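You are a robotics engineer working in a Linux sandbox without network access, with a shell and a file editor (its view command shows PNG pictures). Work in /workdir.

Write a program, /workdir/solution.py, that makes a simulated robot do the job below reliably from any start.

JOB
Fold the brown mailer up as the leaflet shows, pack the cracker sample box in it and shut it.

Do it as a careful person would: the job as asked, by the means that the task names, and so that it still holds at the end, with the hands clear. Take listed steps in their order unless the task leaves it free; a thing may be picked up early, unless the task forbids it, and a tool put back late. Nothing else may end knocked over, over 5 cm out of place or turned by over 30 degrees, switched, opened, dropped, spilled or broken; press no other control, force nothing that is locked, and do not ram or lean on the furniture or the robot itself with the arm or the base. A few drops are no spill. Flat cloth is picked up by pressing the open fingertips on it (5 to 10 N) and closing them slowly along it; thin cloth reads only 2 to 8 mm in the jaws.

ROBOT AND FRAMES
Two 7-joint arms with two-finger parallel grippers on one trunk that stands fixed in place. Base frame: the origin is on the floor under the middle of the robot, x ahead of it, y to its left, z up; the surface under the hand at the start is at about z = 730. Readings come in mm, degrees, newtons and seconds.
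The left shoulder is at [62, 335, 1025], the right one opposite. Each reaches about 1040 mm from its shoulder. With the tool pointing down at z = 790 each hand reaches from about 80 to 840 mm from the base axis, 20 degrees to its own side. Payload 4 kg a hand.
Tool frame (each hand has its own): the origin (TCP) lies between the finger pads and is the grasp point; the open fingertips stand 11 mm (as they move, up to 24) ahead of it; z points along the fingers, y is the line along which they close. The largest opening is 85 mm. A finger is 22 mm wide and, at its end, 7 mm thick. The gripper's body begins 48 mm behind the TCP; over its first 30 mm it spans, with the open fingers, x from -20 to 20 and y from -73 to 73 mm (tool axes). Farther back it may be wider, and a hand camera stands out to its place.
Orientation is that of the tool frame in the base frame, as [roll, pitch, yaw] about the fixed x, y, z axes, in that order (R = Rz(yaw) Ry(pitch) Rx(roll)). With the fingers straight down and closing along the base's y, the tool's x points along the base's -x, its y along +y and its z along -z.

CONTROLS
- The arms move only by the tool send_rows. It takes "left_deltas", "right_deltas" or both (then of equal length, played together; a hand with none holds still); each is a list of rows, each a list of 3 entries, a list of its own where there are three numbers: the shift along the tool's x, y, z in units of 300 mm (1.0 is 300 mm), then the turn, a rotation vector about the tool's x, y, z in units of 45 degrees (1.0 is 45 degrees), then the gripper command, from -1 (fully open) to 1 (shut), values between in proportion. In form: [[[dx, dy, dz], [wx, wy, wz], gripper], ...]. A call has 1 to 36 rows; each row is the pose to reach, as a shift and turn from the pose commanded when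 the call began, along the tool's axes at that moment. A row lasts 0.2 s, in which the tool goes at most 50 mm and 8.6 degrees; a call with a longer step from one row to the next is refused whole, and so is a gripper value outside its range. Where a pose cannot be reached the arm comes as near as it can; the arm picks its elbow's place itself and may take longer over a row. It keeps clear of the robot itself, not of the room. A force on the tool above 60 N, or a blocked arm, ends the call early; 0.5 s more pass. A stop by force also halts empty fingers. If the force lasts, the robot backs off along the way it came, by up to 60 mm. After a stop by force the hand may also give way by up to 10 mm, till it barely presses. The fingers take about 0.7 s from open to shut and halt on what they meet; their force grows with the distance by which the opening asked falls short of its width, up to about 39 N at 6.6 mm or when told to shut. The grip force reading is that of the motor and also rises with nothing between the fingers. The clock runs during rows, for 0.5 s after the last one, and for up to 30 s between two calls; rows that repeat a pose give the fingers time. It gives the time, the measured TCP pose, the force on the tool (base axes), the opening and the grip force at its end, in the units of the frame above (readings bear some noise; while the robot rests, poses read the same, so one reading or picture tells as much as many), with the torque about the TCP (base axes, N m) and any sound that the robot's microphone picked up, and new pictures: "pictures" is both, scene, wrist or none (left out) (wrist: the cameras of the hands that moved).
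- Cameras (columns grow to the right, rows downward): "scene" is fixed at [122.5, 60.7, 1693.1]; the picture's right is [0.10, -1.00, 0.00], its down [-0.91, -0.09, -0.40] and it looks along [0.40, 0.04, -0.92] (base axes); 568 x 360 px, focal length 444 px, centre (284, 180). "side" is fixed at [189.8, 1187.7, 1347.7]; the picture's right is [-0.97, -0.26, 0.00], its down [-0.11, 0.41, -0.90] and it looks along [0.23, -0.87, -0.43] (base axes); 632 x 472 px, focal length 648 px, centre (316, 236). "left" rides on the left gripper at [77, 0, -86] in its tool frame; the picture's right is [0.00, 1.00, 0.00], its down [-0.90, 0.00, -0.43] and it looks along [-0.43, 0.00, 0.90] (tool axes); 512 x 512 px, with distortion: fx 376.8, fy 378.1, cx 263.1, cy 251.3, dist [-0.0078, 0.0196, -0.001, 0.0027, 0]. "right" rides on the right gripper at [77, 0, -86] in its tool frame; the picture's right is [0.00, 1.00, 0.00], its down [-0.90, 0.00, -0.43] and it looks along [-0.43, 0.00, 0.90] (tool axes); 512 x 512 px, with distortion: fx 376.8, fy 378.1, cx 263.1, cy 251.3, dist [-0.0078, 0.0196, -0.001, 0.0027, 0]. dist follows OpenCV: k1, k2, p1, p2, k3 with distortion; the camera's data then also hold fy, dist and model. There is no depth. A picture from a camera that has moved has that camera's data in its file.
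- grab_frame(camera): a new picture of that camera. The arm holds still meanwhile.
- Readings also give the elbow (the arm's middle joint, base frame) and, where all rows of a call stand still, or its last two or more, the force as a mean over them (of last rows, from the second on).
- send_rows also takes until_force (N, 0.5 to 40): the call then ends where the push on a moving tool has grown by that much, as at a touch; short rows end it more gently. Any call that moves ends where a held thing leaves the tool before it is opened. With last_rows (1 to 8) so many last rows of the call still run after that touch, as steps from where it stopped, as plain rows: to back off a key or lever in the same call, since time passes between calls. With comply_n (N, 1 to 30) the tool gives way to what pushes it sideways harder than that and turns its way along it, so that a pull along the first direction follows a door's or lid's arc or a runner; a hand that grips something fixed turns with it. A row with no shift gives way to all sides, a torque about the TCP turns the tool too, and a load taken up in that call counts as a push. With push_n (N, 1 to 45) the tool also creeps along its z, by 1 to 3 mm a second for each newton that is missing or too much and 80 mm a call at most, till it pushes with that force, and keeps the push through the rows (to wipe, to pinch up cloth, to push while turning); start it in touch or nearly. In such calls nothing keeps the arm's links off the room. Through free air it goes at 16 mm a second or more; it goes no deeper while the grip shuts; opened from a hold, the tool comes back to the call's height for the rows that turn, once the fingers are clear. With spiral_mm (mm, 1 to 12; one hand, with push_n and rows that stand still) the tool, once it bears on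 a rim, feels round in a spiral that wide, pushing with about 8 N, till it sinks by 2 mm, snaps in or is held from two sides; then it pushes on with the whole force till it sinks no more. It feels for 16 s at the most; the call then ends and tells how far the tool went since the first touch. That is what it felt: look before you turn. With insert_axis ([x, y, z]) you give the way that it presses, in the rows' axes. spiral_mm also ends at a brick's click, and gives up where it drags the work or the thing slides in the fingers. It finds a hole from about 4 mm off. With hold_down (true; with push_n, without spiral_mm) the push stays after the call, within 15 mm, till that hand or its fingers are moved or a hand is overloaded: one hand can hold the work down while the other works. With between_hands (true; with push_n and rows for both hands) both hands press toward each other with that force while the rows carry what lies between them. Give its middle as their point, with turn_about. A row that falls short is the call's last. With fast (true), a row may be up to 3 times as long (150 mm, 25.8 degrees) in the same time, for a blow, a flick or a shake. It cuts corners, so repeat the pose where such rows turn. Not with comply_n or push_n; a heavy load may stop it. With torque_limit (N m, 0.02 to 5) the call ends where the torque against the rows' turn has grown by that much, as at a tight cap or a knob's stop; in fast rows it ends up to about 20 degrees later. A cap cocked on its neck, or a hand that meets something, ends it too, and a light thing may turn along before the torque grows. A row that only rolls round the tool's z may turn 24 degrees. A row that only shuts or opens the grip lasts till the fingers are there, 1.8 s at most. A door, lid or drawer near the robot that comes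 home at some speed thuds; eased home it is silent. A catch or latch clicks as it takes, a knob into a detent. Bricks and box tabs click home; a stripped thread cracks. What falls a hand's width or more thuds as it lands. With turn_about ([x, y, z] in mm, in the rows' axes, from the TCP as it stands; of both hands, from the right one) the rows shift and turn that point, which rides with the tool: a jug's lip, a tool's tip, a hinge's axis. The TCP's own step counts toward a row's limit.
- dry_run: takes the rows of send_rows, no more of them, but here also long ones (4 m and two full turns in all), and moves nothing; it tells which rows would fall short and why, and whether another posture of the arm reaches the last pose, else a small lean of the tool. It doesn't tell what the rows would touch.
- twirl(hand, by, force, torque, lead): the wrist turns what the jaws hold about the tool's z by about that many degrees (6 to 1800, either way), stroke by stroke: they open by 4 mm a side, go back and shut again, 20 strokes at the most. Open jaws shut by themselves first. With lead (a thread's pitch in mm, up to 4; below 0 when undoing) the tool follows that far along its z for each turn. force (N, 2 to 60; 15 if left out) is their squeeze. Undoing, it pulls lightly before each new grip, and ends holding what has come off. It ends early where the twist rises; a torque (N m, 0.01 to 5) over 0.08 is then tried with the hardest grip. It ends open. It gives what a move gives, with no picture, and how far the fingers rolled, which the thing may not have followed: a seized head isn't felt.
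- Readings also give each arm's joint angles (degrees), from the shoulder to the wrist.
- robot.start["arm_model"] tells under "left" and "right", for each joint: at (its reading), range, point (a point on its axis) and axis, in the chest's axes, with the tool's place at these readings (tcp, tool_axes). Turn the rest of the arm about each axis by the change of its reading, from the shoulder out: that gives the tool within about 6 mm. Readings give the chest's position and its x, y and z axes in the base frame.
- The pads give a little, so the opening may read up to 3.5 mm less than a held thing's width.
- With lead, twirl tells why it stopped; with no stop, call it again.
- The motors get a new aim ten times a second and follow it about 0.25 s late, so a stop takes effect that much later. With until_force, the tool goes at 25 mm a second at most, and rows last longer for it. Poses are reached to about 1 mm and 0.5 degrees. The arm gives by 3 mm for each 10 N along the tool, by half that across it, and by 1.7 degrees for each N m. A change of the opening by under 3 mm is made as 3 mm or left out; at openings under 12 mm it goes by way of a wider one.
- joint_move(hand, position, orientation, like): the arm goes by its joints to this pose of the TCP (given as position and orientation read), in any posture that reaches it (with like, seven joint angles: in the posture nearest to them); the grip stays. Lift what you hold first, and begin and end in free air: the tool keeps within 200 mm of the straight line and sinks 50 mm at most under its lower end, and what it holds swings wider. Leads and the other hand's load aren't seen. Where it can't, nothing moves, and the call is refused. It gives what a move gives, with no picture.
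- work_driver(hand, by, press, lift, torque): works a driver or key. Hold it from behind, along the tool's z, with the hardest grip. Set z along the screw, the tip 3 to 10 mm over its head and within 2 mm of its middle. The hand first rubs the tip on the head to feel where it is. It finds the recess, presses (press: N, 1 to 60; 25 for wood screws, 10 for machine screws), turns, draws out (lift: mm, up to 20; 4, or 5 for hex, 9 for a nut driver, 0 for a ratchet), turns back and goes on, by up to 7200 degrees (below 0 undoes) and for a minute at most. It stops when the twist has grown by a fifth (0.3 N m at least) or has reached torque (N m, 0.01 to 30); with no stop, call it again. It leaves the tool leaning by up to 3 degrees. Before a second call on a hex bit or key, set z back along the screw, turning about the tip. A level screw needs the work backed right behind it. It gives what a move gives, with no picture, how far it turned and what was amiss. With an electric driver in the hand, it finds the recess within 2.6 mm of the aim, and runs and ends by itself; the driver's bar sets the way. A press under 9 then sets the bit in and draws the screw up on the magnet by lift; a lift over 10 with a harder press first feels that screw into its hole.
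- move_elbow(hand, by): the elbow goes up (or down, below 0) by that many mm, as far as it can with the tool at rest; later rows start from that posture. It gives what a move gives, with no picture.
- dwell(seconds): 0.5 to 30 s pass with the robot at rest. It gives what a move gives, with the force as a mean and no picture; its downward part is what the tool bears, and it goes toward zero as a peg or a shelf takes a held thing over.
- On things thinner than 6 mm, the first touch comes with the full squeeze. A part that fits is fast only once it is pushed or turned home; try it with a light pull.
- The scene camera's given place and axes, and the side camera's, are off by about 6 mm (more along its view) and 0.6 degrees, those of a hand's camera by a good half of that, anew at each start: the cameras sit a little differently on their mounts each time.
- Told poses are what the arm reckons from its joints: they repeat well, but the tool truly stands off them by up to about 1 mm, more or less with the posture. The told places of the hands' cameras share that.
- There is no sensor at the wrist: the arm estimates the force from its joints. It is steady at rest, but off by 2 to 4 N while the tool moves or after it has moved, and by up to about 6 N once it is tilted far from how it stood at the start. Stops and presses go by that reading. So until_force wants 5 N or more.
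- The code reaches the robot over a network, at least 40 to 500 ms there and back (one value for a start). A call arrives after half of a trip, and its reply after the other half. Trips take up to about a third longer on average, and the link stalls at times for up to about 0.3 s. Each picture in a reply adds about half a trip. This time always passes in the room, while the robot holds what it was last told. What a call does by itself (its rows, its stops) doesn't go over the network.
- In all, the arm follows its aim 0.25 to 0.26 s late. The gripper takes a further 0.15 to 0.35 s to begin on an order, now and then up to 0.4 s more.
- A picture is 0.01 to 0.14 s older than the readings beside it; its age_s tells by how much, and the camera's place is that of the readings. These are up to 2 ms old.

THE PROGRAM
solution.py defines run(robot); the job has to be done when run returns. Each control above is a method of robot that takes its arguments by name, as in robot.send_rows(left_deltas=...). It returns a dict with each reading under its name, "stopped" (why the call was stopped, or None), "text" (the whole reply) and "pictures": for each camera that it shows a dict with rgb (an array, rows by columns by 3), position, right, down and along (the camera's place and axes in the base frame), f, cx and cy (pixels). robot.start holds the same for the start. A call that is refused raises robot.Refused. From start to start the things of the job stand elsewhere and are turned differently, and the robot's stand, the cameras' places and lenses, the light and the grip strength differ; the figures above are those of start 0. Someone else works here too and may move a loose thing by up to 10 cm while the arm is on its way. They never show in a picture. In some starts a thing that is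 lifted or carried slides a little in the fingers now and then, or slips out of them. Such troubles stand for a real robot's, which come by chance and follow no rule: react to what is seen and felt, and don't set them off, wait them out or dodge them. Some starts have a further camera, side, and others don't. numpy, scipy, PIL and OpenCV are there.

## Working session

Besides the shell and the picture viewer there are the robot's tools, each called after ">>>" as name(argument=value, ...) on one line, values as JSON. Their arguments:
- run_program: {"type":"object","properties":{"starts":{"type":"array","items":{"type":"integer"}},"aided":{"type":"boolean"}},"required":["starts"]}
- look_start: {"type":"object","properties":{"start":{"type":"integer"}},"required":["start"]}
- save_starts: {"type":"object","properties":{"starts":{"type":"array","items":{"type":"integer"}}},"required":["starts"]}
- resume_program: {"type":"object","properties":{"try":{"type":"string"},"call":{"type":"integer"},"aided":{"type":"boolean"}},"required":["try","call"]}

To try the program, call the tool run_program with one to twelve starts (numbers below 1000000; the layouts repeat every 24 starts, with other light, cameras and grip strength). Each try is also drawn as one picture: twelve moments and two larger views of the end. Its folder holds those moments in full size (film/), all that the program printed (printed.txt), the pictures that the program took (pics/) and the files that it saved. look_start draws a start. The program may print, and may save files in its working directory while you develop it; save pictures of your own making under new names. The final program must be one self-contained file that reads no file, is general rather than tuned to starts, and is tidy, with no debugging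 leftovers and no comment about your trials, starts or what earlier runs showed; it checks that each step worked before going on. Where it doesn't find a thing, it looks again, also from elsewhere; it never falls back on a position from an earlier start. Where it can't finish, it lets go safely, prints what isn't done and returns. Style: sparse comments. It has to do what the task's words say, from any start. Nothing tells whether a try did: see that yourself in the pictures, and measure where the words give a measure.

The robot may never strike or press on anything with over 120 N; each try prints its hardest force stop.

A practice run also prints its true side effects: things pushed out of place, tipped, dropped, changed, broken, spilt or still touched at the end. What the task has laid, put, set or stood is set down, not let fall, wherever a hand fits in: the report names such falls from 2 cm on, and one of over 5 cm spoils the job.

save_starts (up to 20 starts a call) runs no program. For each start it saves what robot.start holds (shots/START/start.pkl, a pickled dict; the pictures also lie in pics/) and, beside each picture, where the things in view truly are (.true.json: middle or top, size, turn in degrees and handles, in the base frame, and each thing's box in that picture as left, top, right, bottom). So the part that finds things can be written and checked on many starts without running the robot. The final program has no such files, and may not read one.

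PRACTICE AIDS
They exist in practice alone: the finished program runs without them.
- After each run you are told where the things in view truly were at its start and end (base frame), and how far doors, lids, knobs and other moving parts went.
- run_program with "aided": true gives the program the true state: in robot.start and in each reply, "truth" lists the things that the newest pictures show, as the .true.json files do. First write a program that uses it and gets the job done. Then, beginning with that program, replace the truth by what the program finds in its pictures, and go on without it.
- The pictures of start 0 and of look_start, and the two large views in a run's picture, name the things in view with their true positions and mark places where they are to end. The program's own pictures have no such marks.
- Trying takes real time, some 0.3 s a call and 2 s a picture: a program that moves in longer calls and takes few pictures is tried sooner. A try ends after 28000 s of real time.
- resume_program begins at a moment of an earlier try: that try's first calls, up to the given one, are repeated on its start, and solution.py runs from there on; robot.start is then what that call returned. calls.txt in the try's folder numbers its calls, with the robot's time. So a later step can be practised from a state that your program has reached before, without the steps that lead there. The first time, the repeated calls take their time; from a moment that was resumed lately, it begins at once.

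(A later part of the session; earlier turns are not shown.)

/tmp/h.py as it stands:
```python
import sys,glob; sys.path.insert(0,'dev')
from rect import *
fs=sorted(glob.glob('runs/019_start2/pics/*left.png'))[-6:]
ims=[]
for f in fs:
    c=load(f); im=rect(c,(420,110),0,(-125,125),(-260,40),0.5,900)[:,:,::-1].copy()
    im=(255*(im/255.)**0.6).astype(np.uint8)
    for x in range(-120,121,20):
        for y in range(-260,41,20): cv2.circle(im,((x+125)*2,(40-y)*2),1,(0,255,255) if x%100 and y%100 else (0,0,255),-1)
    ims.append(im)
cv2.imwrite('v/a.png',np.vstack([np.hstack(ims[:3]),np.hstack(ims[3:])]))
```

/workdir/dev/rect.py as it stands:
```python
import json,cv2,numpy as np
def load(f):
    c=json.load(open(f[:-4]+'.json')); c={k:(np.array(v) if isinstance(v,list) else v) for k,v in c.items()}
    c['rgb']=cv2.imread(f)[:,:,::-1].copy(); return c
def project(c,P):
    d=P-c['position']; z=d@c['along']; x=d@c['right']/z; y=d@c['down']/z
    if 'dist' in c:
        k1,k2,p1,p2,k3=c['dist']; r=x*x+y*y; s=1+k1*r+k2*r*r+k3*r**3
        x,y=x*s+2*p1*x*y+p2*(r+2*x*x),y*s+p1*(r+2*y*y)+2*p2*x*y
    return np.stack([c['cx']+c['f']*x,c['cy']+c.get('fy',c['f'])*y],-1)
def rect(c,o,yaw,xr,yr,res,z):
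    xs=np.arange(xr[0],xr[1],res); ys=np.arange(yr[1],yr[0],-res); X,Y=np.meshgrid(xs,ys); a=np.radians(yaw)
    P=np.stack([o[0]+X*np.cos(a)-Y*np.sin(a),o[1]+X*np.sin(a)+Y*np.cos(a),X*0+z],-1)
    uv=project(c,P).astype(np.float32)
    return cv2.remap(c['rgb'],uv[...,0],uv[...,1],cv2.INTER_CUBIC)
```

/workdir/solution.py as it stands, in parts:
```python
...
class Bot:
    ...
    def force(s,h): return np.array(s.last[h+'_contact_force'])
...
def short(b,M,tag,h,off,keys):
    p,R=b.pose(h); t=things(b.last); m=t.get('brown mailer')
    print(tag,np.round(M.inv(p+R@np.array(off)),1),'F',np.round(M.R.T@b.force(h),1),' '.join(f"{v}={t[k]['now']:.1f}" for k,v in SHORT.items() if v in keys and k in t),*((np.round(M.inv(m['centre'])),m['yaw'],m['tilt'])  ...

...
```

>>> run_program(starts=[2], aided=true)

```text
start 2: the program ran to its end; ended at 32 s after 15 calls; force stops 0; side effects: none; picture: runs/019_start2/film.png
truly, at the start (base frame, mm): brown mailer middle [551.0, 104.0, 731.0], turned -44.0 degrees; cracker sample box middle [546.0, -108.0, 744.0], turned -24.0 degrees; brown mailer inside top [553.0, 106.0, 733.0], turned -44.0 degrees; brown mailer left lid wing middle [597.0, 304.0, 731.0], turned to 0.0 degrees (shut 90.0, open 0.0); brown mailer left back ear middle [524.0, 251.0, 731.0], turned to 0.0 degrees (shut 90.0, open 0.0); brown mailer lid middle [672.0, 229.0, 731.0], turned to -0.0 degrees (shut 90.0, open 0.0); brown mailer left outer wall middle [461.0, 191.0, 731.0], turned to 0.0 degrees (shut 90.0, open 0.0); brown mailer left wall top middle [440.0, 212.0, 731.0], turned to 0.0 degrees (shut 90.0, open 0.0); brown mailer back wall middle [612.0, 167.0, 731.0], turned to -0.0 degrees (shut 90.0, open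 0.0); brown mailer left inner wall middle [419.0, 232.0, 731.0], turned to 0.0 degrees (shut 90.0, open 0.0); brown mailer tuck flap middle [730.0, 288.0, 731.0], turned to -0.0 degrees (shut 90.0, open 0.0); brown mailer right front ear middle [578.0, -44.0, 731.0], turned to -0.0 degrees (shut 90.0, open 0.0); brown mailer left front ear middle [403.0, 127.0, 731.0], turned to -0.0 degrees (shut 90.0, open 0.0); brown mailer right lid wing middle [750.0, 156.0, 731.0], turned to 0.0 degrees (shut 90.0, open 0.0); brown mailer front wall middle [489.0, 41.0, 731.0], turned to 0.0 degrees (shut 90.0, open 0.0); brown mailer right inner wall middle [683.0, -25.0, 731.0], turned to 0.0 degrees (shut 90.0, open 0.0)
truly, at the end (base frame, mm): brown mailer middle [551.0, 104.0, 731.0], turned -44.0 degrees; cracker sample box middle [546.0, -108.0, 744.0], turned -24.0 degrees; brown mailer inside top [553.0, 106.0, 733.0], turned -44.0 degrees; brown mailer left front ear middle [403.0, 127.0, 731.0], turned to -0.0 degrees (shut 90.0, open 0.0); brown mailer left outer wall middle [461.0, 191.0, 731.0], turned to 0.0 degrees (shut 90.0, open 0.0); brown mailer front wall middle [489.0, 41.0, 731.0], turned to 0.0 degrees (shut 90.0, open 0.0); brown mailer left wall top middle [440.0, 212.0, 731.0], turned to 0.0 degrees (shut 90.0, open 0.0); brown mailer left inner wall middle [419.0, 232.0, 731.0], turned to 0.0 degrees (shut 90.0, open 0.0); brown mailer left back ear middle [524.0, 251.0, 731.0], turned to 0.0 degrees (shut 90.0, open 0.0); brown mailer back wall middle [612.0, 167.0, 731.0], turned to -0.0 degrees (shut 90.0, open 0.0); brown mailer right front ear middle [578.0, -44.0, 731.0], turned to -0.0 degrees (shut 90.0, open 0.0); brown mailer right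 outer wall middle [640.0, 16.0, 731.0], turned to 0.0 degrees (shut 90.0, open 0.0); brown mailer left lid wing middle [597.0, 304.0, 731.0], turned to 0.0 degrees (shut 90.0, open 0.0); brown mailer right wall top middle [662.0, -4.0, 731.0], turned to 0.0 degrees (shut 90.0, open 0.0); brown mailer lid middle [672.0, 229.0, 731.0], turned to -0.0 degrees (shut 90.0, open 0.0); brown mailer right back ear middle [699.0, 81.0, 731.0], turned to 0.0 degrees (shut 90.0, open 0.0)
truly, parts that move: brown mailer left lid wing turns from 90 (shut) to 0 (open) degrees: 0 at the start, 0 to 0 on the way, 0 at the end; brown mailer left back ear turns from 90 (shut) to 0 (open) degrees: 0 at the start, 0 to 0 on the way, 0 at the end; brown mailer lid turns from 90 (shut) to 0 (open) degrees: -0 at the start, -0 to -0 on the way, -0 at the end; brown mailer left outer wall turns from 90 (shut) to 0 (open) degrees: 0 at the start, 0 to 0 on the way, 0 at the end; brown mailer left wall top turns from 90 (shut) to 0 (open) degrees: 0 at the start, 0 to 0 on the way, 0 at the end; brown mailer back wall turns from 90 (shut) to 0 (open) degrees: -0 at the start, -0 to -0 on the way, -0 at the end; brown mailer left inner wall turns from 90 (shut) to 0 (open) degrees: 0 at the start, 0 to 0 on the way, 0 at the end; brown mailer tuck flap turns from 90 (shut) to 0 (open) degrees: -0 at the start, -0 to -0 on the way, -0 at the end
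   >> left hand out of reach, approached as far as the arm can: row 30 (row 30: joint 6 at its end (1 is at the shoulder); short by 9.0 mm and 7.0 degrees)
fly left [  53.   56.    8.   -3.   18.  145. -124.] [56.8, 38.5, 25.0, 39.2, 3.0, 117.4, -85.8]
fly right [-26. 108. -80. 114. -63.   1.  83.] [-25.7, 108.3, -80.3, 113.8, -58.3, 1.3, 78.7]
(array([419.7, 109.8, 899.4]), array([[ 1., -0.,  0.],
       [ 0.,  0.,  1.],
       [-0., -1.,  0.]]))
(array([419.7, 109.8, 899.4]), array([[ 1., -0., -0.],
       [ 0.,  0.,  1.],
       [ 0., -1.,  0.]]))
(array([419.7, 109.8, 899.4]), array([[ 1., -0., -0.],
       [ 0.,  0.,  1.],
       [ 0., -1.,  0.]]))
fly right [-26. 109. -81. 114. -13.   0. 124.] [-25.8, 108.7, -81.0, 114.0, -8.6, 0.3, 119.4]
(array([419.7, 109.8, 899.6]), array([[ 0.,  1., -0.],
       [ 0.,  0.,  1.],
       [ 1., -0., -0.]]))
(array([419.7, 109.8, 899.6]), array([[-0.,  1.,  0.],
       [-0., -0.,  1.],
       [ 1.,  0.,  0.]]))
(array([419.7, 109.7, 899.6]), array([[ 0.,  1., -0.],
       [ 0.,  0.,  1.],
       [ 1., -0., -0.]]))
```

```bash
cd /workdir; sed -i 's/018_/019_/' /tmp/h.py; python3 /tmp/h.py
```

```text
(no output)
```

View /workdir/v/a.png

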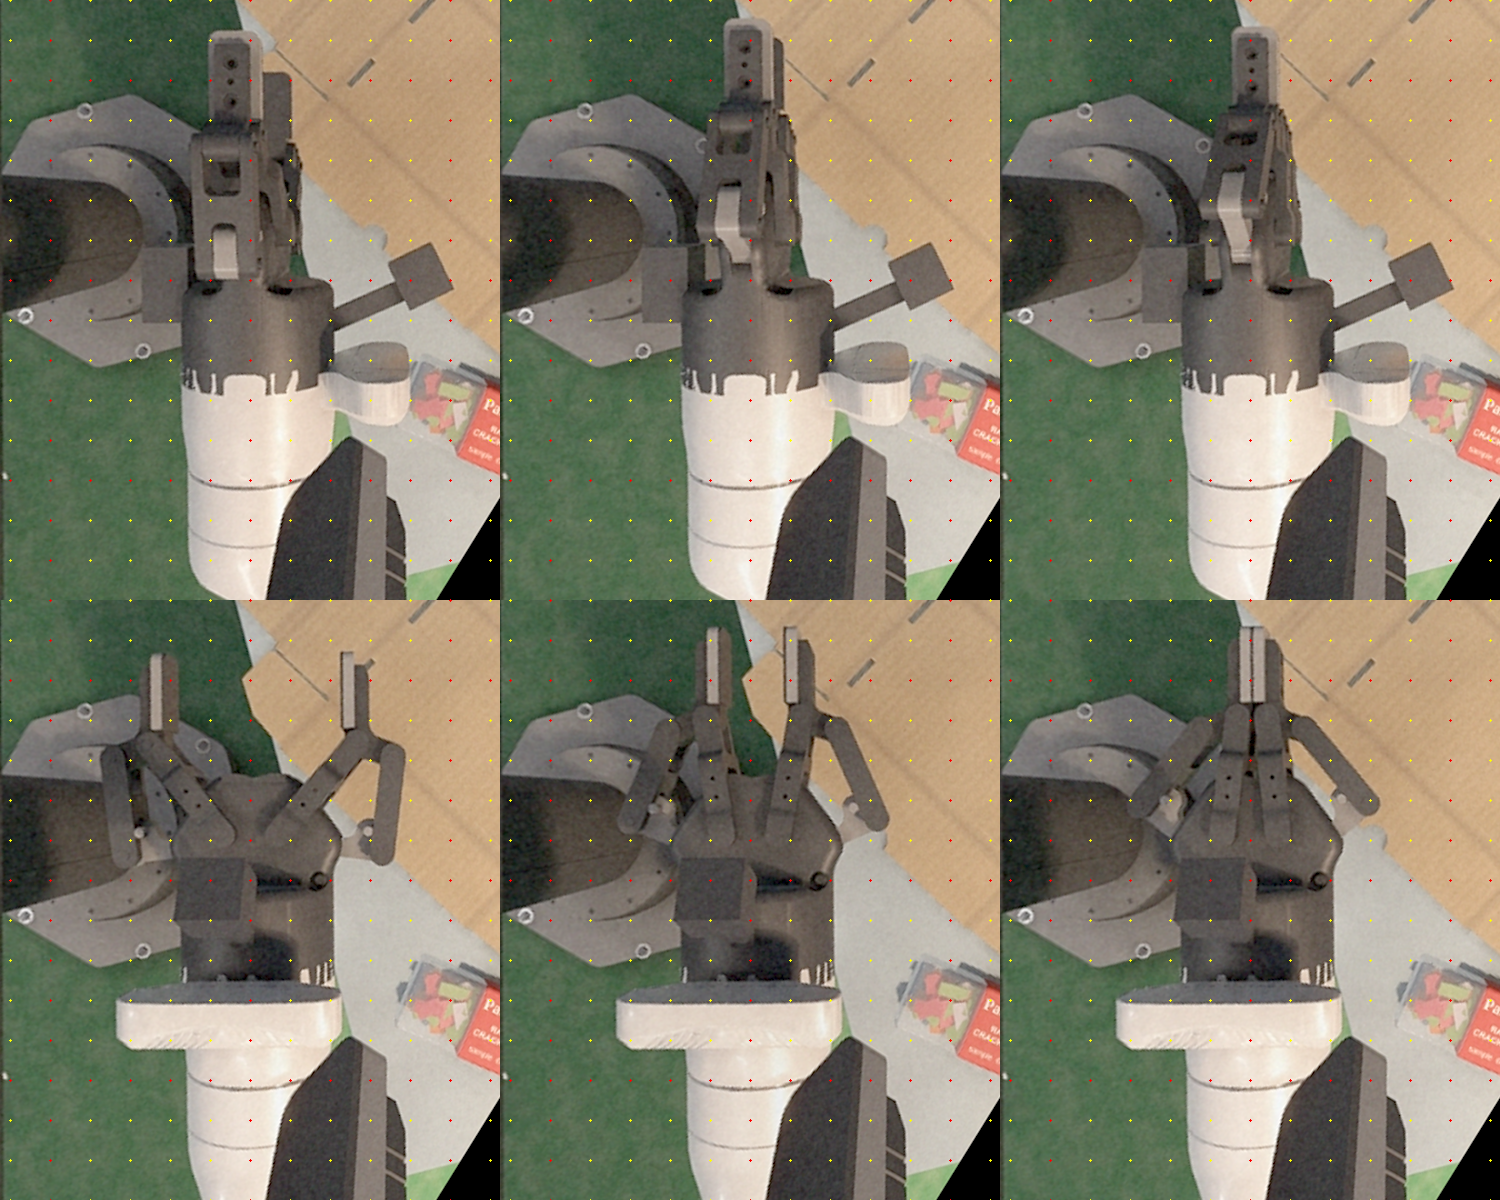

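```bash
cd /workdir; python3 -c "
import pickle,numpy as np
np.set_printoptions(suppress=True,precision=2,linewidth=200)
s=pickle.load(open('shots/5/start.pkl','rb')); print(list(s))
for h in('left','right'):
    m=s['arm_model'][h]
    for k in m: print(h,k,np.array(m[k]).tolist())
for i in range(24):
    s=pickle.load(open(f'shots/{i}/start.pkl','rb')); print(i,s['left_position'],s['right_position'],s['chest position'],np.round(s['pictures']['scene']['position']),round(s['pictures']['scene']['f']),'side' in s['pictures'], s['pictures']['left']['rgb'].shape[:2], round(s['pictures']['left']['f']))
"
```

```text
['stopped', 'text', 'time', 'left_position', 'left_orientation', 'left_contact_force', 'left_moment', 'left_grip_width', 'left_gripper_force', 'left_joint angles', 'left_elbow', 'right_position', 'right_orientation', 'right_contact_force', 'right_moment', 'right_grip_width', 'right_gripper_force', 'right_joint angles', 'right_elbow', 'chest position', 'chest axes', 'pictures', 'arm_model']
left at [31.32, 17.19, -14.34, 88.59, 4.35, 74.81, 133.86]
left range [[-175.0, 175.0], [-126.0, 126.0], [-175.0, 175.0], [2.0, 145.0], [-175.0, 175.0], [-117.0, 117.0], [-175.0, 175.0]]
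left point [[60.0, 330.0, -128.4], [62.8, 334.6, 0.0], [119.2, 307.7, 201.0], [167.9, 270.9, 402.4], [302.6, 121.3, 348.1], [373.2, 47.4, 320.3], [373.0, 47.4, 152.8]]
left axis [[0.0, 0.0, -1.0], [0.5199, 0.8542, 0.0], [0.2525, -0.1537, 0.9553], [0.7058, 0.7047, -0.0732], [0.668, -0.6963, -0.2627], [0.7216, 0.6923, 0.0], [-0.0005, 0.0006, -1.0]]
left slides [False, False, False, False, False, False, False]
left tcp [372.9, 47.4, 10.8]
left tool_axes [[-1.0, 0.0008, 0.0005], [0.0008, 1.0, 0.0006], [-0.0005, 0.0006, -1.0]]
right at [23.11, 42.97, 62.89, 76.96, -37.68, 82.17, -142.07]
right range [[-175.0, 175.0], [-126.0, 126.0], [-175.0, 175.0], [2.0, 145.0], [-175.0, 175.0], [-117.0, 117.0], [-175.0, 175.0]]
right point [[60.0, -330.0, -128.4], [62.1, -334.9, 0.0], [196.5, -284.5, 153.9], [331.1, -223.9, 304.0], [496.4, -346.7, 271.5], [579.2, -411.2, 256.9], [579.0, -411.1, 89.5]]
right axis [[0.0, 0.0, 1.0], [-0.3925, 0.9198, 0.0], [-0.6269, -0.2675, -0.7317], [0.4202, 0.6748, -0.6067], [-0.7806, 0.6098, 0.1375], [0.6155, 0.7882, -0.0015], [0.002, 0.0004, 1.0]]
right slides [False, False, False, False, False, False, False]
right tcp [578.7, -411.2, -52.6]
right tool_axes [[-1.0, 0.001, 0.002], [0.001, 1.0, -0.0004], [-0.002, -0.0004, -1.0]]
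0 [536.7, 324.0, 1008.5] [531.7, -112.6, 964.8] [0.0, 0.1, 1024.9] [ 122.   61. 1693.] 444 True (512, 512) 377
1 [494.4, 364.2, 998.2] [376.6, -10.3, 1005.8] [-0.1, -0.1, 1024.6] [ 377.  209. 1742.] 334 True (512, 512) 377
2 [552.8, 297.3, 971.4] [499.9, -214.5, 967.9] [-0.0, -0.0, 1024.9] [ 498. -214. 1704.] 412 True (512, 512) 377
3 [498.1, 379.7, 975.0] [376.1, -13.8, 994.4] [0.2, -0.1, 1024.8] [ 337.   55. 1704.] 378 True (512, 512) 377
4 [517.1, 320.1, 979.0] [531.8, -114.1, 986.4] [0.1, 0.1, 1024.9] [ 404.  224. 1757.] 479 True (512, 512) 377
5 [372.7, 47.3, 1035.8] [578.6, -411.3, 972.4] [0.0, -0.0, 1024.9] [ 612. -111. 1785.] 381 True (512, 512) 377
6 [518.4, 352.0, 996.6] [445.1, -114.0, 1051.1] [-0.1, 0.1, 1024.8] [ 139.  -57. 1675.] 341 True (512, 512) 377
7 [520.9, 156.6, 1001.5] [459.1, -291.4, 1021.3] [0.2, 0.1, 1024.8] [ 384.  -14. 1699.] 470 True (512, 512) 377
8 [452.9, 80.3, 1044.4] [536.5, -388.0, 966.9] [-0.0, 0.1, 1024.8] [ 493.    3. 1711.] 487 True (512, 512) 377
9 [376.1, 19.8, 1026.9] [485.7, -491.0, 1024.2] [0.0, -0.0, 1024.6] [ 696.  313. 2015.] 494 True (512, 512) 377
10 [516.5, 454.4, 979.5] [452.6, -80.6, 1044.6] [-0.2, -0.1, 1024.8] [ 213.   59. 1656.] 431 True (512, 512) 377
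11 [533.7, 508.0, 969.1] [376.0, 8.8, 994.1] [0.0, 0.1, 1024.8] [ 308.  136. 1700.] 358 True (512, 512) 377
12 [460.7, 288.8, 1035.9] [372.8, -51.3, 1046.2] [-0.0, -0.1, 1024.8] [ 579.  419. 1673.] 387 True (512, 512) 377
13 [455.3, 62.9, 991.5] [485.5, -397.2, 1027.8] [0.1, 0.0, 1024.8] [ 670.  230. 1671.] 394 True (512, 512) 377
14 [466.6, 449.1, 1032.0] [455.1, -63.2, 984.4] [-0.1, 0.1, 1024.7] [ 442.  260. 1703.] 373 True (512, 512) 377
15 [514.3, 176.2, 989.2] [501.3, -210.3, 1012.9] [-0.0, 0.0, 1024.7] [ 606.  472. 2020.] 494 True (512, 512) 377
16 [479.3, 255.9, 994.6] [525.3, -138.5, 984.8] [0.0, -0.0, 1024.9] [ 412.  -34. 1760.] 440 True (512, 512) 377
17 [468.9, 333.9, 1048.5] [372.3, -49.8, 1030.9] [-0.0, 0.2, 1024.8] [ 336.   13. 2118.] 494 True (512, 512) 377
18 [471.8, 269.5, 1002.5] [511.0, -183.7, 1015.6] [-0.0, 0.0, 1024.8] [ 473.  103. 1700.] 360 True (512, 512) 377
19 [514.4, 346.9, 1023.3] [374.9, -27.8, 1043.4] [0.0, 0.1, 1024.8] [ 601.  404. 1657.] 410 True (512, 512) 377
20 [455.9, 59.2, 1012.5] [507.3, -469.3, 1005.5] [-0.1, -0.1, 1024.9] [ 479.  -74. 1724.] 389 True (512, 512) 377
21 [576.6, 380.9, 970.3] [530.7, -117.2, 981.9] [-0.0, -0.0, 1024.7] [ 457.  111. 1746.] 494 True (512, 512) 377
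22 [491.0, 233.0, 1028.1] [486.8, -241.5, 1070.5] [-0.1, 0.0, 1024.9] [ 370.   44. 1704.] 395 True (512, 512) 377
23 [503.9, 381.3, 1019.2] [372.4, -51.0, 1058.6] [-0.0, 0.1, 1024.8] [ 268.   15. 1672.] 494 True (512, 512) 377
```

```bash
cd /workdir; cat > dev/core.py <<'E'
from collections import namedtuple

import cv2
import numpy as np
from scipy.spatial.transform import Rotation

TABLE = 730.0
UP = np.array([0.0, 0.0, 1.0])
JOINT_STIFFNESS = np.array([1200.0] * 4 + [400.0] * 3)
TOOL_GIVE = np.array([0.15, 0.15, 0.3])

Pose = namedtuple('Pose', 'p R gap')


class Failed(Exception):
    pass


def sin(deg):
    return np.sin(np.radians(deg))


def cos(deg):
    return np.cos(np.radians(deg))


def wrap(deg):
    return (deg + 180) % 360 - 180


def unit(v):
    return np.asarray(v, float) / np.linalg.norm(v)


def heading(deg):
    return np.array([cos(deg), sin(deg), 0.0])


def bearing(v):
    return np.degrees(np.arctan2(v[1], v[0]))


def spin(axis, deg):
    x, y, z = axis
    k = np.array([[0, -z, y], [z, 0, -x], [-y, x, 0]], float)
    return np.eye(3) + sin(deg) * k + (1 - cos(deg)) * k @ k


def tip_length(gap):
    return np.sqrt(57 ** 2 - (gap / 2 - 5.2) ** 2) - 32.4


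def attitude(camera, lean=0.0, toward=None):
    """Fingers down, camera on the given bearing, then the hand leant toward a bearing."""
    x = heading(camera)
    return spin(heading((camera if toward is None else toward) + 90), lean) @ np.column_stack([x, np.cross(x, UP), -UP])


class Frame:
    """A place on the table with a turn about the vertical."""

    def __init__(self, x, y, yaw, z=TABLE):
        self.o, self.yaw, self.R = np.array([x, y, z], float), wrap(yaw), spin(UP, yaw)

    def point(self, p):
        return np.asarray(p, float) @ self.R.T + self.o

    def local(self, p):
        return (np.asarray(p, float) - self.o) @ self.R

    def turned(self, deg):
        return Frame(self.o[0], self.o[1], self.yaw + deg, self.o[2])

    def touch(self, p, R, gap=0.0, at=(0.0, 0.0)):
        """The pose that puts the point `at` of the fingertips' end face on p."""
        R = self.R @ R
        return Pose(self.point(p) - R @ [at[0], at[1], tip_length(gap)], R, gap)


class Hand:
    def __init__(self, rig, name):
        self.rig, self.name = rig, name
        start = rig.robot.start
        model = start['arm_model'][name]
        axes, chest = np.array(start['chest axes']), np.array(start['chest position'])
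        self.zero, self.limits = np.array(model['at']), np.array(model['range'])
        self.points = np.array(model['point']) @ axes + chest
        self.axes = np.array([unit(a) for a in model['axis']]) @ axes
        self.tcp, self.tool = np.array(model['tcp']) @ axes + chest, (np.array(model['tool_axes']) @ axes).T
        self.shoulder = self.points[1]
        self.aim = self.pose

    def read(self, key):
        return np.array(self.rig.reply[f'{self.name}_{key}'], float)

    @property
    def pose(self):
        R = Rotation.from_euler('xyz', self.read('orientation'), degrees=True).as_matrix()
        return Pose(self.read('position'), R, float(self.read('grip_width')))

    def forward(self, q):
        R, t, points, axes = np.eye(3), np.zeros(3), [], []
        for point, axis, turn in zip(self.points, self.axes, q - self.zero):
            points.append(R @ point + t)
            axes.append(R @ axis)
            R = R @ spin(axis, turn)
            t = points[-1] - R @ point
        p, points, axes = R @ self.tcp + t, np.array(points), np.array(axes)
        return p, R @ self.tool, points, np.vstack([np.cross(axes, p - points).T, axes.T])

    def solve(self, pose, q=None):
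        q = self.read('joint angles') if q is None else np.array(q, float)
        scale = np.array([1 / 300] * 3 + [1] * 3)
        for _ in range(20):
            p, R, _, J = self.forward(q)
            error = scale * np.r_[pose.p - p, Rotation.from_matrix(pose.R @ R.T).as_rotvec()]
            if error @ error < 1e-6:
                break
            J = J * scale[:, None]
            step = np.degrees(J.T @ np.linalg.solve(J @ J.T + 1e-3 * np.eye(6), error))
            q += step * min(1, 20 / np.abs(step).max())
        return q

    def pressing(self, pose, force):
        """The aim at which the yielding arm stands at pose and exerts force."""
        J = self.forward(self.solve(pose))[3]
        give = J @ (J[:3].T @ force / 1000 / JOINT_STIFFNESS)
        return Pose(pose.p + give[:3] + pose.R @ (TOOL_GIVE * (pose.R.T @ force)),
                    Rotation.from_rotvec(give[3:]).as_matrix() @ pose.R, pose.gap)

    def line(self, poses, step=45.0, turn=8.0, start=None):
        last, path = start or self.aim, []
        for pose in poses:
            twist = Rotation.from_matrix(last.R.T @ pose.R).as_rotvec()
            n = int(max(np.linalg.norm(pose.p - last.p) / step, np.degrees(np.linalg.norm(twist)) / turn) - 1e-6) + 1
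            for s in np.arange(1, n + 1) / n:
                path.append(Pose(last.p + s * (pose.p - last.p), last.R @ Rotation.from_rotvec(s * twist).as_matrix(), pose.gap))
            last = pose
        return path

    def flight(self, goal, height=0.0):
        """Up, across and down to goal, rolling whichever way keeps the last joint in range."""
        a, b = (pose._replace(p=np.r_[pose.p[:2], max(pose.p[2], TABLE + height)]) for pose in (self.aim, goal))
        axis = np.cross(a.R[:, 2], b.R[:, 2])
        swing = np.degrees(np.arctan2(np.linalg.norm(axis), a.R[:, 2] @ b.R[:, 2]))
        axis = unit(axis) if swing > 1e-3 else UP
        roll = bearing((spin(axis, swing) @ a.R).T @ b.R[:, 0])
        options = []
        for r in (roll, roll - np.copysign(360, roll)):
            n = int(max(np.linalg.norm(b.p - a.p) / 45, np.hypot(r, swing) / 7.9)) + 1
            across = [Pose(a.p + s * (b.p - a.p), spin(axis, s * swing) @ a.R @ spin(UP, s * r), b.gap) for s in np.arange(1, n + 1) / n]
            path, q = self.line([a] * bool(a.p[2] > self.aim.p[2]) + across + [goal] * bool(b.p[2] > goal.p[2])), None
            for pose in path:
                q = self.solve(pose, q)
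            options.append((abs(q[6]), path))
        return min(options, key=lambda option: option[0])[1]

    def rows(self, path):
        p, R, _ = self.aim
        return [[(R.T @ (pose.p - p) / 300).tolist(),
                 (Rotation.from_matrix(R.T @ pose.R).as_rotvec(degrees=True) / 45).tolist(),
                 float(np.clip(1 - pose.gap / 42.5, -1, 1))] for pose in path]

    def go(self, *poses, step=45.0, turn=8.0, **options):
        return self.rig.play({self: self.line(poses, step, turn)}, **options)

    def fly(self, goal, height=0.0):
        return self.rig.play({self: self.flight(goal, height)})


class Rig:
    def __init__(self, robot):
        self.robot, self.reply = robot, robot.start
        self.left, self.right = Hand(self, 'left'), Hand(self, 'right')

    def play(self, paths, **options):
        """Plays the hands' paths together; False if the robot stopped short."""
        n = max(map(len, paths.values()))
        paths = {hand: path + path[-1:] * (n - len(path)) for hand, path in paths.items()}
        for i in range(0, n, 36):
            rows = {f'{hand.name}_deltas': hand.rows(path[i:i + 36]) for hand, path in paths.items()}
            self.reply = self.robot.send_rows(**rows, **options)
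            trace(self)  #DEV
            for hand, path in paths.items():
                hand.aim = path[i:i + 36][-1]
                if self.reply['stopped'] or f'{hand.name} hand out of reach' in self.reply['text']:
                    hand.aim = hand.pose._replace(gap=hand.aim.gap)
            if self.reply['stopped']:
                return False
        return True
E
cat > dev/dbg.py <<'E'


np.set_printoptions(suppress=True,precision=1,linewidth=200)
SHORT={'brown mailer '+a:b for a,b in {'front wall':'F','back wall':'B','lid':'L','tuck flap':'T','left front ear':'lfe','right front ear':'rfe','left back ear':'lbe','right back ear':'rbe','left outer wall':'lo','left wall top':'lt','left inner wall':'li','right outer wall':'ro','right wall top':'rt','right inner wall':'ri','left lid wing':'lw','right lid wing':'rw'}.items()}
def things(r):
    return {x['name']:x for x in r.get('truth') or []}
def true_frame(rig):
    m=things(rig.reply)['brown mailer']; return Frame(*m['centre'][:2],m['yaw'])
def true_angles(rig):
    t=things(rig.reply); return {v:t[k]['now'] for k,v in SHORT.items() if k in t}
def trace(rig):
    for l in rig.reply['text'].split('\n'):
        if not l.startswith(('left_','right_','chest','time','truth','left joints','right joints')): print('   >>',l[:200])
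def show(tag,hand,M,keys,at=(0,0)):
    p,R,g=hand.pose; a=true_angles(hand.rig); m=things(hand.rig.reply).get('brown mailer')
    print(f"{hand.rig.reply['time']:.0f}s",tag,np.round(M.local(p+R@[at[0],at[1],tip_length(g)]),0).astype(int),'F',np.round(hand.read('contact_force')@M.R).astype(int),' '.join(f"{k}={a[k]:.0f}" for k in keys.split() if k in a),*((np.round(M.local(m['centre'])).astype(int),m['yaw'],m['tilt']) if m else ()))
E
cat > dev/e10.py <<'E'
def hold(hand,M,p,R,gap,force):
    pose=M.touch(p,R,gap,(11,0))
    return hand.line([pose,hand.pressing(pose,-force*UP)],step=8)
def run(robot):
    rig=Rig(robot); L,Rr=rig.left,rig.right; M=true_frame(rig); G=Frame(480,170,-10)
    Rr.fly(Frame(400,-250,0).touch([0,0,220],attitude(-30),85))
    R=attitude(90)
    L.fly(M.touch([0,0,20],R,85),100)
    L.go(M.touch([0,0,2.6],R,85),L.pressing(M.touch([0,0,2.6],R,85),-10*UP),step=10)
    L.go(L.pressing(G.touch([0,0,2.6],R,85),-10*UP),step=15,turn=5); L.go(G.touch([0,0,30],R,85)); show('slid',L,G,'')
    M=true_frame(rig); E=(-11,0)
    RH=attitude(90,25); R1=attitude(-90,-3); R2=attitude(-90,25)
    rig.play({L:L.flight(M.touch([0,45,15],RH,85,(11,0))),Rr:Rr.flight(M.touch([0,-125,15],R1,40,E),100)})
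    rig.play({L:hold(L,M,[0,45,2.6],RH,85,32),Rr:Rr.line([M.touch([0,-122,4],R1,40,E),Rr.pressing(M.touch([0,-119,0],R1,40,E),-4*UP)],step=8)})
    show('held',L,M,'F')
    def arc(a,N=0,D=0): return Rr.pressing(M.touch([0,-61.4-53*cos(a),53*sin(a)],R1,40,E),M.R@[0,cos(a),-sin(a)]*N-D*UP)
    Rr.go(arc(0,18,8),arc(0,18,8),step=6); show('push',Rr,M,'F',E)
    Rr.go(*[arc(a,20) for a in (4,8,14,20,26,32)],step=6); show('32',Rr,M,'F',E)
    Rr.go(*[arc(a,18) for a in (40,48,56,64)],step=8); show('64',Rr,M,'F',E)
    Rr.go(M.touch([0,-125,50],R1,40,E),M.touch([0,-122,11],R2,40,E),step=20); show('rest',Rr,M,'F',E)
    if true_angles(rig)['F']<15: return
    def face(a,N=0,r=40): return Rr.pressing(M.touch([0,-61.4-r*cos(a)-1.3*sin(a),1.3+r*sin(a)-1.3*cos(a)],R2,40,E),M.R@[0,sin(a),cos(a)]*N)
    Rr.go(M.touch([0,-103,11],R2,40,E),*[face(a,8) for a in (50,70,90,110,130)],step=12); show('130',Rr,M,'F rfe',E)
    for i in range(2): rig.reply=robot.dwell(seconds=4); show('130',Rr,M,'F rfe',E)
    Rr.go(face(100),face(70),face(45),step=25); show('rest',Rr,M,'F rfe',E)
    for i in range(3):
        Rr.go(*[face(a,8) for a in (70,90,110,130)],step=20); show('130',Rr,M,'F rfe',E)
        Rr.go(face(100),face(70),face(45),step=25); show('rest',Rr,M,'F rfe',E)
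    Rr.go(*[face(a,8) for a in (70,90,110,130)],face(142,16),face(153,22),step=12); show('153',Rr,M,'F rfe',E)
    Rr.go(face(130),face(100),face(60),step=25); show('rest',Rr,M,'F rfe',E)
E
cat dev/core.py dev/dbg.py dev/e10.py > solution.py
```

```text
(no output)
```

>>> run_program(starts=[2], aided=true)

```text
start 2: the program ran to its end; ended at 65 s after 23 calls; force stops 0; side effects: mailer is still touched; mailer front is still touched; picture: runs/020_start2/film.png
truly, at the start (base frame, mm): brown mailer middle [551.0, 104.0, 731.0], turned -44.0 degrees; cracker sample box middle [546.0, -108.0, 744.0], turned -24.0 degrees; brown mailer inside top [553.0, 106.0, 733.0], turned -44.0 degrees; brown mailer left lid wing middle [597.0, 304.0, 731.0], turned to 0.0 degrees (shut 90.0, open 0.0); brown mailer left back ear middle [524.0, 251.0, 731.0], turned to 0.0 degrees (shut 90.0, open 0.0); brown mailer lid middle [672.0, 229.0, 731.0], turned to -0.0 degrees (shut 90.0, open 0.0); brown mailer left outer wall middle [461.0, 191.0, 731.0], turned to 0.0 degrees (shut 90.0, open 0.0); brown mailer left wall top middle [440.0, 212.0, 731.0], turned to 0.0 degrees (shut 90.0, open 0.0); brown mailer back wall middle [612.0, 167.0, 731.0], turned to -0.0 degrees (shut 90.0, open 0.0); brown mailer left inner wall middle [419.0, 232.0, 731.0], turned to 0.0 degrees (shut 90.0, open 0.0); brown mailer tuck flap middle [730.0, 288.0, 731.0], turned to -0.0 degrees (shut 90.0, open 0.0); brown mailer right front ear middle [578.0, -44.0, 731.0], turned to -0.0 degrees (shut 90.0, open 0.0); brown mailer left front ear middle [403.0, 127.0, 731.0], turned to -0.0 degrees (shut 90.0, open 0.0); brown mailer right lid wing middle [750.0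, 156.0, 731.0], turned to 0.0 degrees (shut 90.0, open 0.0); brown mailer front wall middle [489.0, 41.0, 731.0], turned to 0.0 degrees (shut 90.0, open 0.0); brown mailer right inner wall middle [683.0, -25.0, 731.0], turned to 0.0 degrees (shut 90.0, open 0.0)
truly, at the end (base frame, mm): brown mailer middle [513.0, 162.0, 732.0], turned -38.0 degrees; cracker sample box middle [546.0, -108.0, 744.0], turned -24.0 degrees; brown mailer inside top [515.0, 165.0, 733.0], turned -38.0 degrees; brown mailer front wall middle [477.0, 116.0, 758.0], turned to 96.7 degrees (shut 90.0, open 0.0); brown mailer back wall middle [567.0, 232.0, 732.0], turned to 0.0 degrees (shut 90.0, open 0.0); brown mailer left front ear middle [378.0, 187.0, 757.0], turned to -10.9 degrees (shut 90.0, open 0.0); brown mailer right front ear middle [570.0, 37.0, 757.0], turned to -10.9 degrees (shut 90.0, open 0.0); brown mailer left outer wall middle [414.0, 239.0, 732.0], turned to 0.0 degrees (shut 90.0, open 0.0); brown mailer left back ear middle [470.0, 306.0, 732.0], turned to 0.1 degrees (shut 90.0, open 0.0); brown mailer right outer wall middle [611.0, 86.0, 732.0], turned to 0.0 degrees (shut 90.0, open 0.0); brown mailer right back ear middle [662.0, 156.0, 732.0], turned to 0.0 degrees (shut 90.0, open 0.0); brown mailer lid middle [620.0, 300.0, 732.0], turned to -0.0 degrees (shut 90.0, open 0.0); brown mailer left wall top middle [390.0, 257.0, 732.0], turned to -0.0 degrees (shut 90.0, open 0.0); brown mailer right wall top middle [635.0, 67.0, 732.0], turned to 0.0 degrees (shut 90.0, open 0.0); brown mailer left lid wing middle [537.0, 367.0, 732.0], turned to 0.0 degrees (shut 90.0, open 0.0); brown mailer right lid wing middle [705.0, 236.0, 732.0], turned to 0.0 degrees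 (shut 90.0, open 0.0)
truly, parts that move: brown mailer left lid wing turns from 90 (shut) to 0 (open) degrees: 0 at the start, 0 to 0 on the way, 0 at the end; brown mailer left back ear turns from 90 (shut) to 0 (open) degrees: 0 at the start, 0 to 0.1 on the way, 0.1 at the end; brown mailer lid turns from 90 (shut) to 0 (open) degrees: -0 at the start, -0 to -0 on the way, -0 at the end; brown mailer left outer wall turns from 90 (shut) to 0 (open) degrees: 0 at the start, 0 to 0.2 on the way, 0 at the end; brown mailer left wall top turns from 90 (shut) to 0 (open) degrees: 0 at the start, 0 to 0 on the way, -0 at the end; brown mailer back wall turns from 90 (shut) to 0 (open) degrees: -0 at the start, -0 to -0 on the way, 0 at the end; brown mailer left inner wall turns from 90 (shut) to 0 (open) degrees: 0 at the start, 0 to 0 on the way, -0 at the end; brown mailer tuck flap turns from 90 (shut) to 0 (open) degrees: -0 at the start, -0 to -0 on the way, -0 at the end
18s slid [-1  0 30] F [0 0 0]  [30 -7  1] -38.0 0
28s held [ 0 35  7] F [ 0 -2 31] F=0 [0 0 1] -38.0 0
29s push [   0 -112   -1] F [  1 -15   8] F=0 [1 2 1] -38.0 0
31s 32 [   0 -106   20] F [ -1 -14  -2] F=23 [1 4 2] -38.0 0
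33s 64 [  0 -89  42] F [  0 -14   8] F=54 [1 4 1] -38.0 0
36s rest [   0 -123   11] F [ 0 -2 -1] F=23 [1 4 1] -38.0 0
39s 130 [  0 -35  33] F [ 2 -4  3] F=126 rfe=0 [1 4 1] -38.0 0
44s 130 [  0 -35  33] F [ 3 -4  2] F=126 rfe=0 [1 4 1] -38.0 0
48s 130 [  0 -35  33] F [ 3 -4  2] F=126 rfe=0 [1 4 1] -38.0 0
51s rest [  0 -90  29] F [ 1  0 -2] F=74 rfe=0 [1 4 1] -38.0 0
52s 130 [  0 -34  32] F [ 0 -4  3] F=128 rfe=0 [1 4 1] -38.0 0
54s rest [  0 -91  29] F [0 0 0] F=75 rfe=0 [1 4 1] -38.0 0
56s 130 [  0 -34  32] F [ 2 -4  1] F=128 rfe=0 [1 4 1] -38.0 0
57s rest [ -1 -91  28] F [ 0  1 -2] F=75 rfe=0 [1 4 1] -38.0 0
59s 130 [ -1 -34  32] F [ 0 -4  1] F=128 rfe=0 [1 4 1] -38.0 0
60s rest [ -1 -91  28] F [ 0  0 -1] F=75 rfe=0 [1 4 1] -38.0 0
63s 153 [  0 -26  24] F [  1 -12  22] F=145 rfe=-20 [1 4 1] -38.0 0
   >> stopped in row 3 (right hand): the held thing left the tool; the commanded pose is now the measured one
65s rest [  0 -52  39] F [ 1  0 -3] F=97 rfe=-11 [1 6 2] -38.0 0
```

```bash
cd /workdir; cat runs/020_start2/calls.txt | head -14; python3 - <<'E'
import re
s=open('dev/core.py').read()
a=s.index('    def play(self, paths'); 
s=s[:a]+'''    def play(self, paths, carrying=False, **options):
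        """Plays the hands' paths together; False if the robot stopped short."""
        n, done = max(map(len, paths.values())), 0
        paths = {hand: path + path[-1:] * (n - len(path)) for hand, path in paths.items()}
        while done < n:
            parts = {hand: hand.line(path[done:done + 1], 49, 8.5) for hand, path in paths.items()}
            lead = max(map(len, parts.values()))
            end = min(n, done + 37 - lead)
            rows = {f'{hand.name}_deltas': hand.rows(part + part[-1:] * (lead - len(part)) + paths[hand][done + 1:end])
                    for hand, part in parts.items()}
            self.reply = self.robot.send_rows(**rows, **options)
            trace(self)  #DEV
            stopped, text = self.reply['stopped'], self.reply['text']
            for hand, path in paths.items():
                hand.aim = path[end - 1]
                if stopped or f'{hand.name} hand out of reach' in text:
                    hand.aim = hand.pose._replace(gap=hand.aim.gap)
            # Card that springs off both fingertips is reported like a lost load.
            if stopped and (carrying or 'left the tool' not in stopped):
                return False
            done = done + max(1, int(re.search(r'stopped in row (\\d+)', text)[1]) - lead) if stopped else end
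        return True
'''
s=s.replace('from collections','import re\nfrom collections')
open('dev/core.py','w').write(s)
E
cat > dev/e11.py <<'E'
def run(robot):
    rig=Rig(robot); L,Rr=rig.left,rig.right; M=true_frame(rig); G=Frame(480,170,-10)
    R=attitude(90)
    for F in (10,20):
        M=true_frame(rig)
        L.go(M.touch([0,0,10],R,85)); L.go(M.touch([0,0,2.6],R,85),L.pressing(M.touch([0,0,2.6],R,85),-F*UP),step=10); show('pressed',L,M,''); print(L.read('moment'))
        for s in (.33,.66,1):
            H=Frame(*(M.o+s*(G.o-M.o))[:2],M.yaw+s*wrap(G.yaw-M.yaw))
            L.go(L.pressing(H.touch([0,0,2.6],R,85),-F*UP),step=15,turn=5); show('slid',L,H,''); print(L.read('moment'))
        L.go(G.touch([0,0,10],R,85))
        G=Frame(540,120,-45)
E
cat dev/core.py dev/dbg.py dev/e11.py > solution.py
```

```text
1 6.1 s send_rows
2 13.1 s send_rows
3 14.5 s send_rows
4 16.7 s send_rows
5 17.7 s send_rows
6 25.7 s send_rows
7 27.5 s send_rows
8 29.1 s send_rows
9 31.3 s send_rows
10 32.9 s send_rows
11 35.5 s send_rows
12 38.9 s send_rows
13 43.7 s dwell
14 48.5 s dwell
```

>>> resume_program(try="020_start2", call=2, aided=true)

```text
start 2: the program ran to its end; ended at 28 s after 12 calls; force stops 0; side effects: none; picture: runs/021_start2/film.png
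truly, at the start (base frame, mm): brown mailer middle [551.0, 104.0, 731.0], turned -44.0 degrees; cracker sample box middle [546.0, -108.0, 744.0], turned -24.0 degrees; brown mailer inside top [553.0, 106.0, 733.0], turned -44.0 degrees; brown mailer left lid wing middle [597.0, 304.0, 731.0], turned to 0.0 degrees (shut 90.0, open 0.0); brown mailer left back ear middle [524.0, 251.0, 731.0], turned to 0.0 degrees (shut 90.0, open 0.0); brown mailer lid middle [672.0, 229.0, 731.0], turned to -0.0 degrees (shut 90.0, open 0.0); brown mailer left outer wall middle [461.0, 191.0, 731.0], turned to 0.0 degrees (shut 90.0, open 0.0); brown mailer left wall top middle [440.0, 212.0, 731.0], turned to 0.0 degrees (shut 90.0, open 0.0); brown mailer back wall middle [612.0, 167.0, 731.0], turned to -0.0 degrees (shut 90.0, open 0.0); brown mailer left inner wall middle [419.0, 232.0, 731.0], turned to 0.0 degrees (shut 90.0, open 0.0); brown mailer tuck flap middle [730.0, 288.0, 731.0], turned to -0.0 degrees (shut 90.0, open 0.0); brown mailer right front ear middle [578.0, -44.0, 731.0], turned to -0.0 degrees (shut 90.0, open 0.0); brown mailer left front ear middle [403.0, 127.0, 731.0], turned to -0.0 degrees (shut 90.0, open 0.0); brown mailer right lid wing middle [750.0, 156.0, 731.0], turned to 0.0 degrees (shut 90.0, open 0.0); brown mailer front wall middle [489.0, 41.0, 731.0], turned to 0.0 degrees (shut 90.0, open 0.0); brown mailer right inner wall middle [683.0, -25.0, 731.0], turned to 0.0 degrees (shut 90.0, open 0.0)
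truly, at the end (base frame, mm): brown mailer middle [532.0, 131.0, 732.0], turned -41.0 degrees; cracker sample box middle [546.0, -108.0, 744.0], turned -24.0 degrees; brown mailer inside top [534.0, 134.0, 733.0], turned -41.0 degrees; brown mailer front wall middle [473.0, 65.0, 732.0], turned to 0.1 degrees (shut 90.0, open 0.0); brown mailer back wall middle [590.0, 197.0, 732.0], turned to 0.0 degrees (shut 90.0, open 0.0); brown mailer right outer wall middle [625.0, 48.0, 732.0], turned to 0.1 degrees (shut 90.0, open 0.0); brown mailer left outer wall middle [438.0, 214.0, 732.0], turned to 0.1 degrees (shut 90.0, open 0.0); brown mailer right front ear middle [566.0, -15.0, 732.0], turned to 0.1 degrees (shut 90.0, open 0.0); brown mailer right back ear middle [681.0, 115.0, 732.0], turned to 0.1 degrees (shut 90.0, open 0.0); brown mailer right wall top middle [648.0, 28.0, 732.0], turned to -0.0 degrees (shut 90.0, open 0.0); brown mailer left front ear middle [383.0, 147.0, 732.0], turned to 0.0 degrees (shut 90.0, open 0.0); brown mailer left back ear middle [498.0, 277.0, 732.0], turned to 0.0 degrees (shut 90.0, open 0.0); brown mailer left wall top middle [416.0, 233.0, 732.0], turned to 0.0 degrees (shut 90.0, open 0.0); brown mailer right inner wall middle [670.0, 9.0, 732.0], turned to -0.0 degrees (shut 90.0, open 0.0); brown mailer lid middle [647.0, 262.0, 732.0], turned to -0.0 degrees (shut 90.0, open 0.0); brown mailer left inner wall middle [394.0, 253.0, 732.0], turned to -0.0 degrees (shut 90.0, open 0.0)
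truly, parts that move: brown mailer left lid wing turns from 90 (shut) to 0 (open) degrees: 0 at the start, 0 to 0 on the way, 0 at the end; brown mailer left back ear turns from 90 (shut) to 0 (open) degrees: 0 at the start, 0 to 0 on the way, 0 at the end; brown mailer lid turns from 90 (shut) to 0 (open) degrees: -0 at the start, -0 to -0 on the way, -0 at the end; brown mailer left outer wall turns from 90 (shut) to 0 (open) degrees: 0 at the start, 0 to 0.1 on the way, 0.1 at the end; brown mailer left wall top turns from 90 (shut) to 0 (open) degrees: 0 at the start, 0 to 0 on the way, 0 at the end; brown mailer back wall turns from 90 (shut) to 0 (open) degrees: -0 at the start, -0 to -0 on the way, 0 at the end; brown mailer left inner wall turns from 90 (shut) to 0 (open) degrees: 0 at the start, 0 to 0 on the way, -0 at the end; brown mailer tuck flap turns from 90 (shut) to 0 (open) degrees: -0 at the start, -0 to -0 on the way, -0 at the end
15s pressed [0 0 4] F [ 0 -2  8]  [0 0 1] -44.0 0
[-0.2 -0.2  0.1]
17s slid [1 0 4] F [2 0 6]  [13 -1  1] -42.0 0
[-0.4 -0.1 -0.4]
18s slid [1 0 3] F [ 4 -3  9]  [25 -4  1] -41.0 0
[ 0.2 -0.1 -0.2]
19s slid [ 2 -1  3] F [ 3 -2  8]  [ 35 -10   1] -39.0 0
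[ 0.  -0.2 -0.2]
23s pressed [-1  1  3] F [ 0  0 20]  [0 0 1] -39.0 0
[ 0.   0.1 -0. ]
24s slid [-6  2  3] F [-6  1 18]  [-10   2   1] -39.0 0
[0.4 0.5 0.1]
25s slid [-6  1  3] F [-6  1 19]  [-12   2   1] -40.0 0
[ 0.5  0.6 -0.2]
27s slid [-6  2  3] F [-7  2 19]  [-15   2   1] -41.0 0
[ 0.1  0.3 -0.1]
   >> stopped in row 1 (left hand): the held thing left the tool; the commanded pose is now the measured one
```

```bash
cd /workdir; cat > dev/e12.py <<'E'
def hold(hand,M,p,R,gap,force):
    pose=M.touch(p,R,gap,(11,0))
    return hand.line([pose,hand.pressing(pose,-force*UP)],step=8)
def run(robot):
    rig=Rig(robot); L,Rr=rig.left,rig.right; M=true_frame(rig); E=(-11,0); R2=attitude(-90,25)
    def face(a,N=0,r=40): return Rr.pressing(M.touch([0,-61.4-r*cos(a)-1.3*sin(a),1.3+r*sin(a)-1.3*cos(a)],R2,40,E),M.R@[0,sin(a),cos(a)]*N)
    Rr.go(M.touch([0,-105,11],R2,40,E),face(45),step=15)
    for t in (0,1,3,8,20):
        Rr.go(*[face(a,6) for a in (70,90,110,130)+(130,)*(2+5*t)],face(100),face(70),face(45),step=22); show(f'rest after {t}',Rr,M,'F rfe',E)
    Rr.go(*[face(a,6) for a in (70,90,110,130)],face(140,10),step=22); show('140',Rr,M,'F rfe',E); rig.reply=robot.dwell(seconds=3)
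    Rr.go(face(110),face(80),face(50),step=22); show('rest',Rr,M,'F rfe',E)
    L.go(M.touch([0,45,30],attitude(90,25),85,(11,0))); M=true_frame(rig)
    RH=attitude(-90,15); R1=attitude(90,-3); R2=attitude(90,25)
    L.fly(M.touch([0,292,15],R1,40,E),60); Rr.fly(M.touch([0,-15,15],RH,85,(11,0)),90)
    rig.play({Rr:hold(Rr,M,[0,-15,2.6],RH,85,32),L:L.line([M.touch([0,290,4],R1,40,E),L.pressing(M.touch([0,287,0],R1,40,E),-4*UP)],step=8)})
    def arc(b,N=0,D=0):
        a=np.array([1,1.8,2.05])*b; l=np.array([52.7,120,48])
        return L.pressing(M.touch([0,61.4+l@cos(a),l@sin(a)],R1,40,E),M.R@[0,-cos(a[2]),-sin(a[2])]*N-D*UP)
    K='B L T rbe F'
    L.go(arc(0,14,8),arc(0,14,8),step=6); show('push',L,M,K,E)
    L.go(*[arc(a,16) for a in (1,2,4,7,10)],step=8); show('10',L,M,K,E)
    L.go(*[arc(a,16) for a in (15,20)],step=15); show('20',L,M,K,E)
    L.go(*[arc(a,16) for a in (25,30)],step=15); show('30',L,M,K,E)
    L.go(M.touch([0,250,165],R1,40,E),M.touch([0,300,100],R2,40,E),M.touch([0,290,30],R2,40,E),step=40); show('rest',L,M,K,E)
    for p in ((240,50),(165,120),(105,125),(78,65),(66,42)):
        L.go(M.touch([0,*p],R2,40,E),step=15); show('up',L,M,K,E)
    def face(a,N=0,r=40): return L.pressing(M.touch([0,61.4+r*cos(a)+1.3*sin(a),1.3+r*sin(a)-1.3*cos(a)],R2,40,E),M.R@[0,-sin(a),cos(a)]*N)
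    for a in (110,125,140):
        L.go(face(a,a/5-14),step=12); show('face',L,M,K,E)
    robot.grab_frame(camera='side'); rig.reply=robot.dwell(seconds=3)
    L.go(face(110),face(80),M.touch([0,160,40],R2,40,E),M.touch([0,260,60],R2,40,E),step=22); show('rest',L,M,K,E)
E
cat dev/core.py dev/dbg.py dev/e12.py > solution.py
```

```text
(no output)
```

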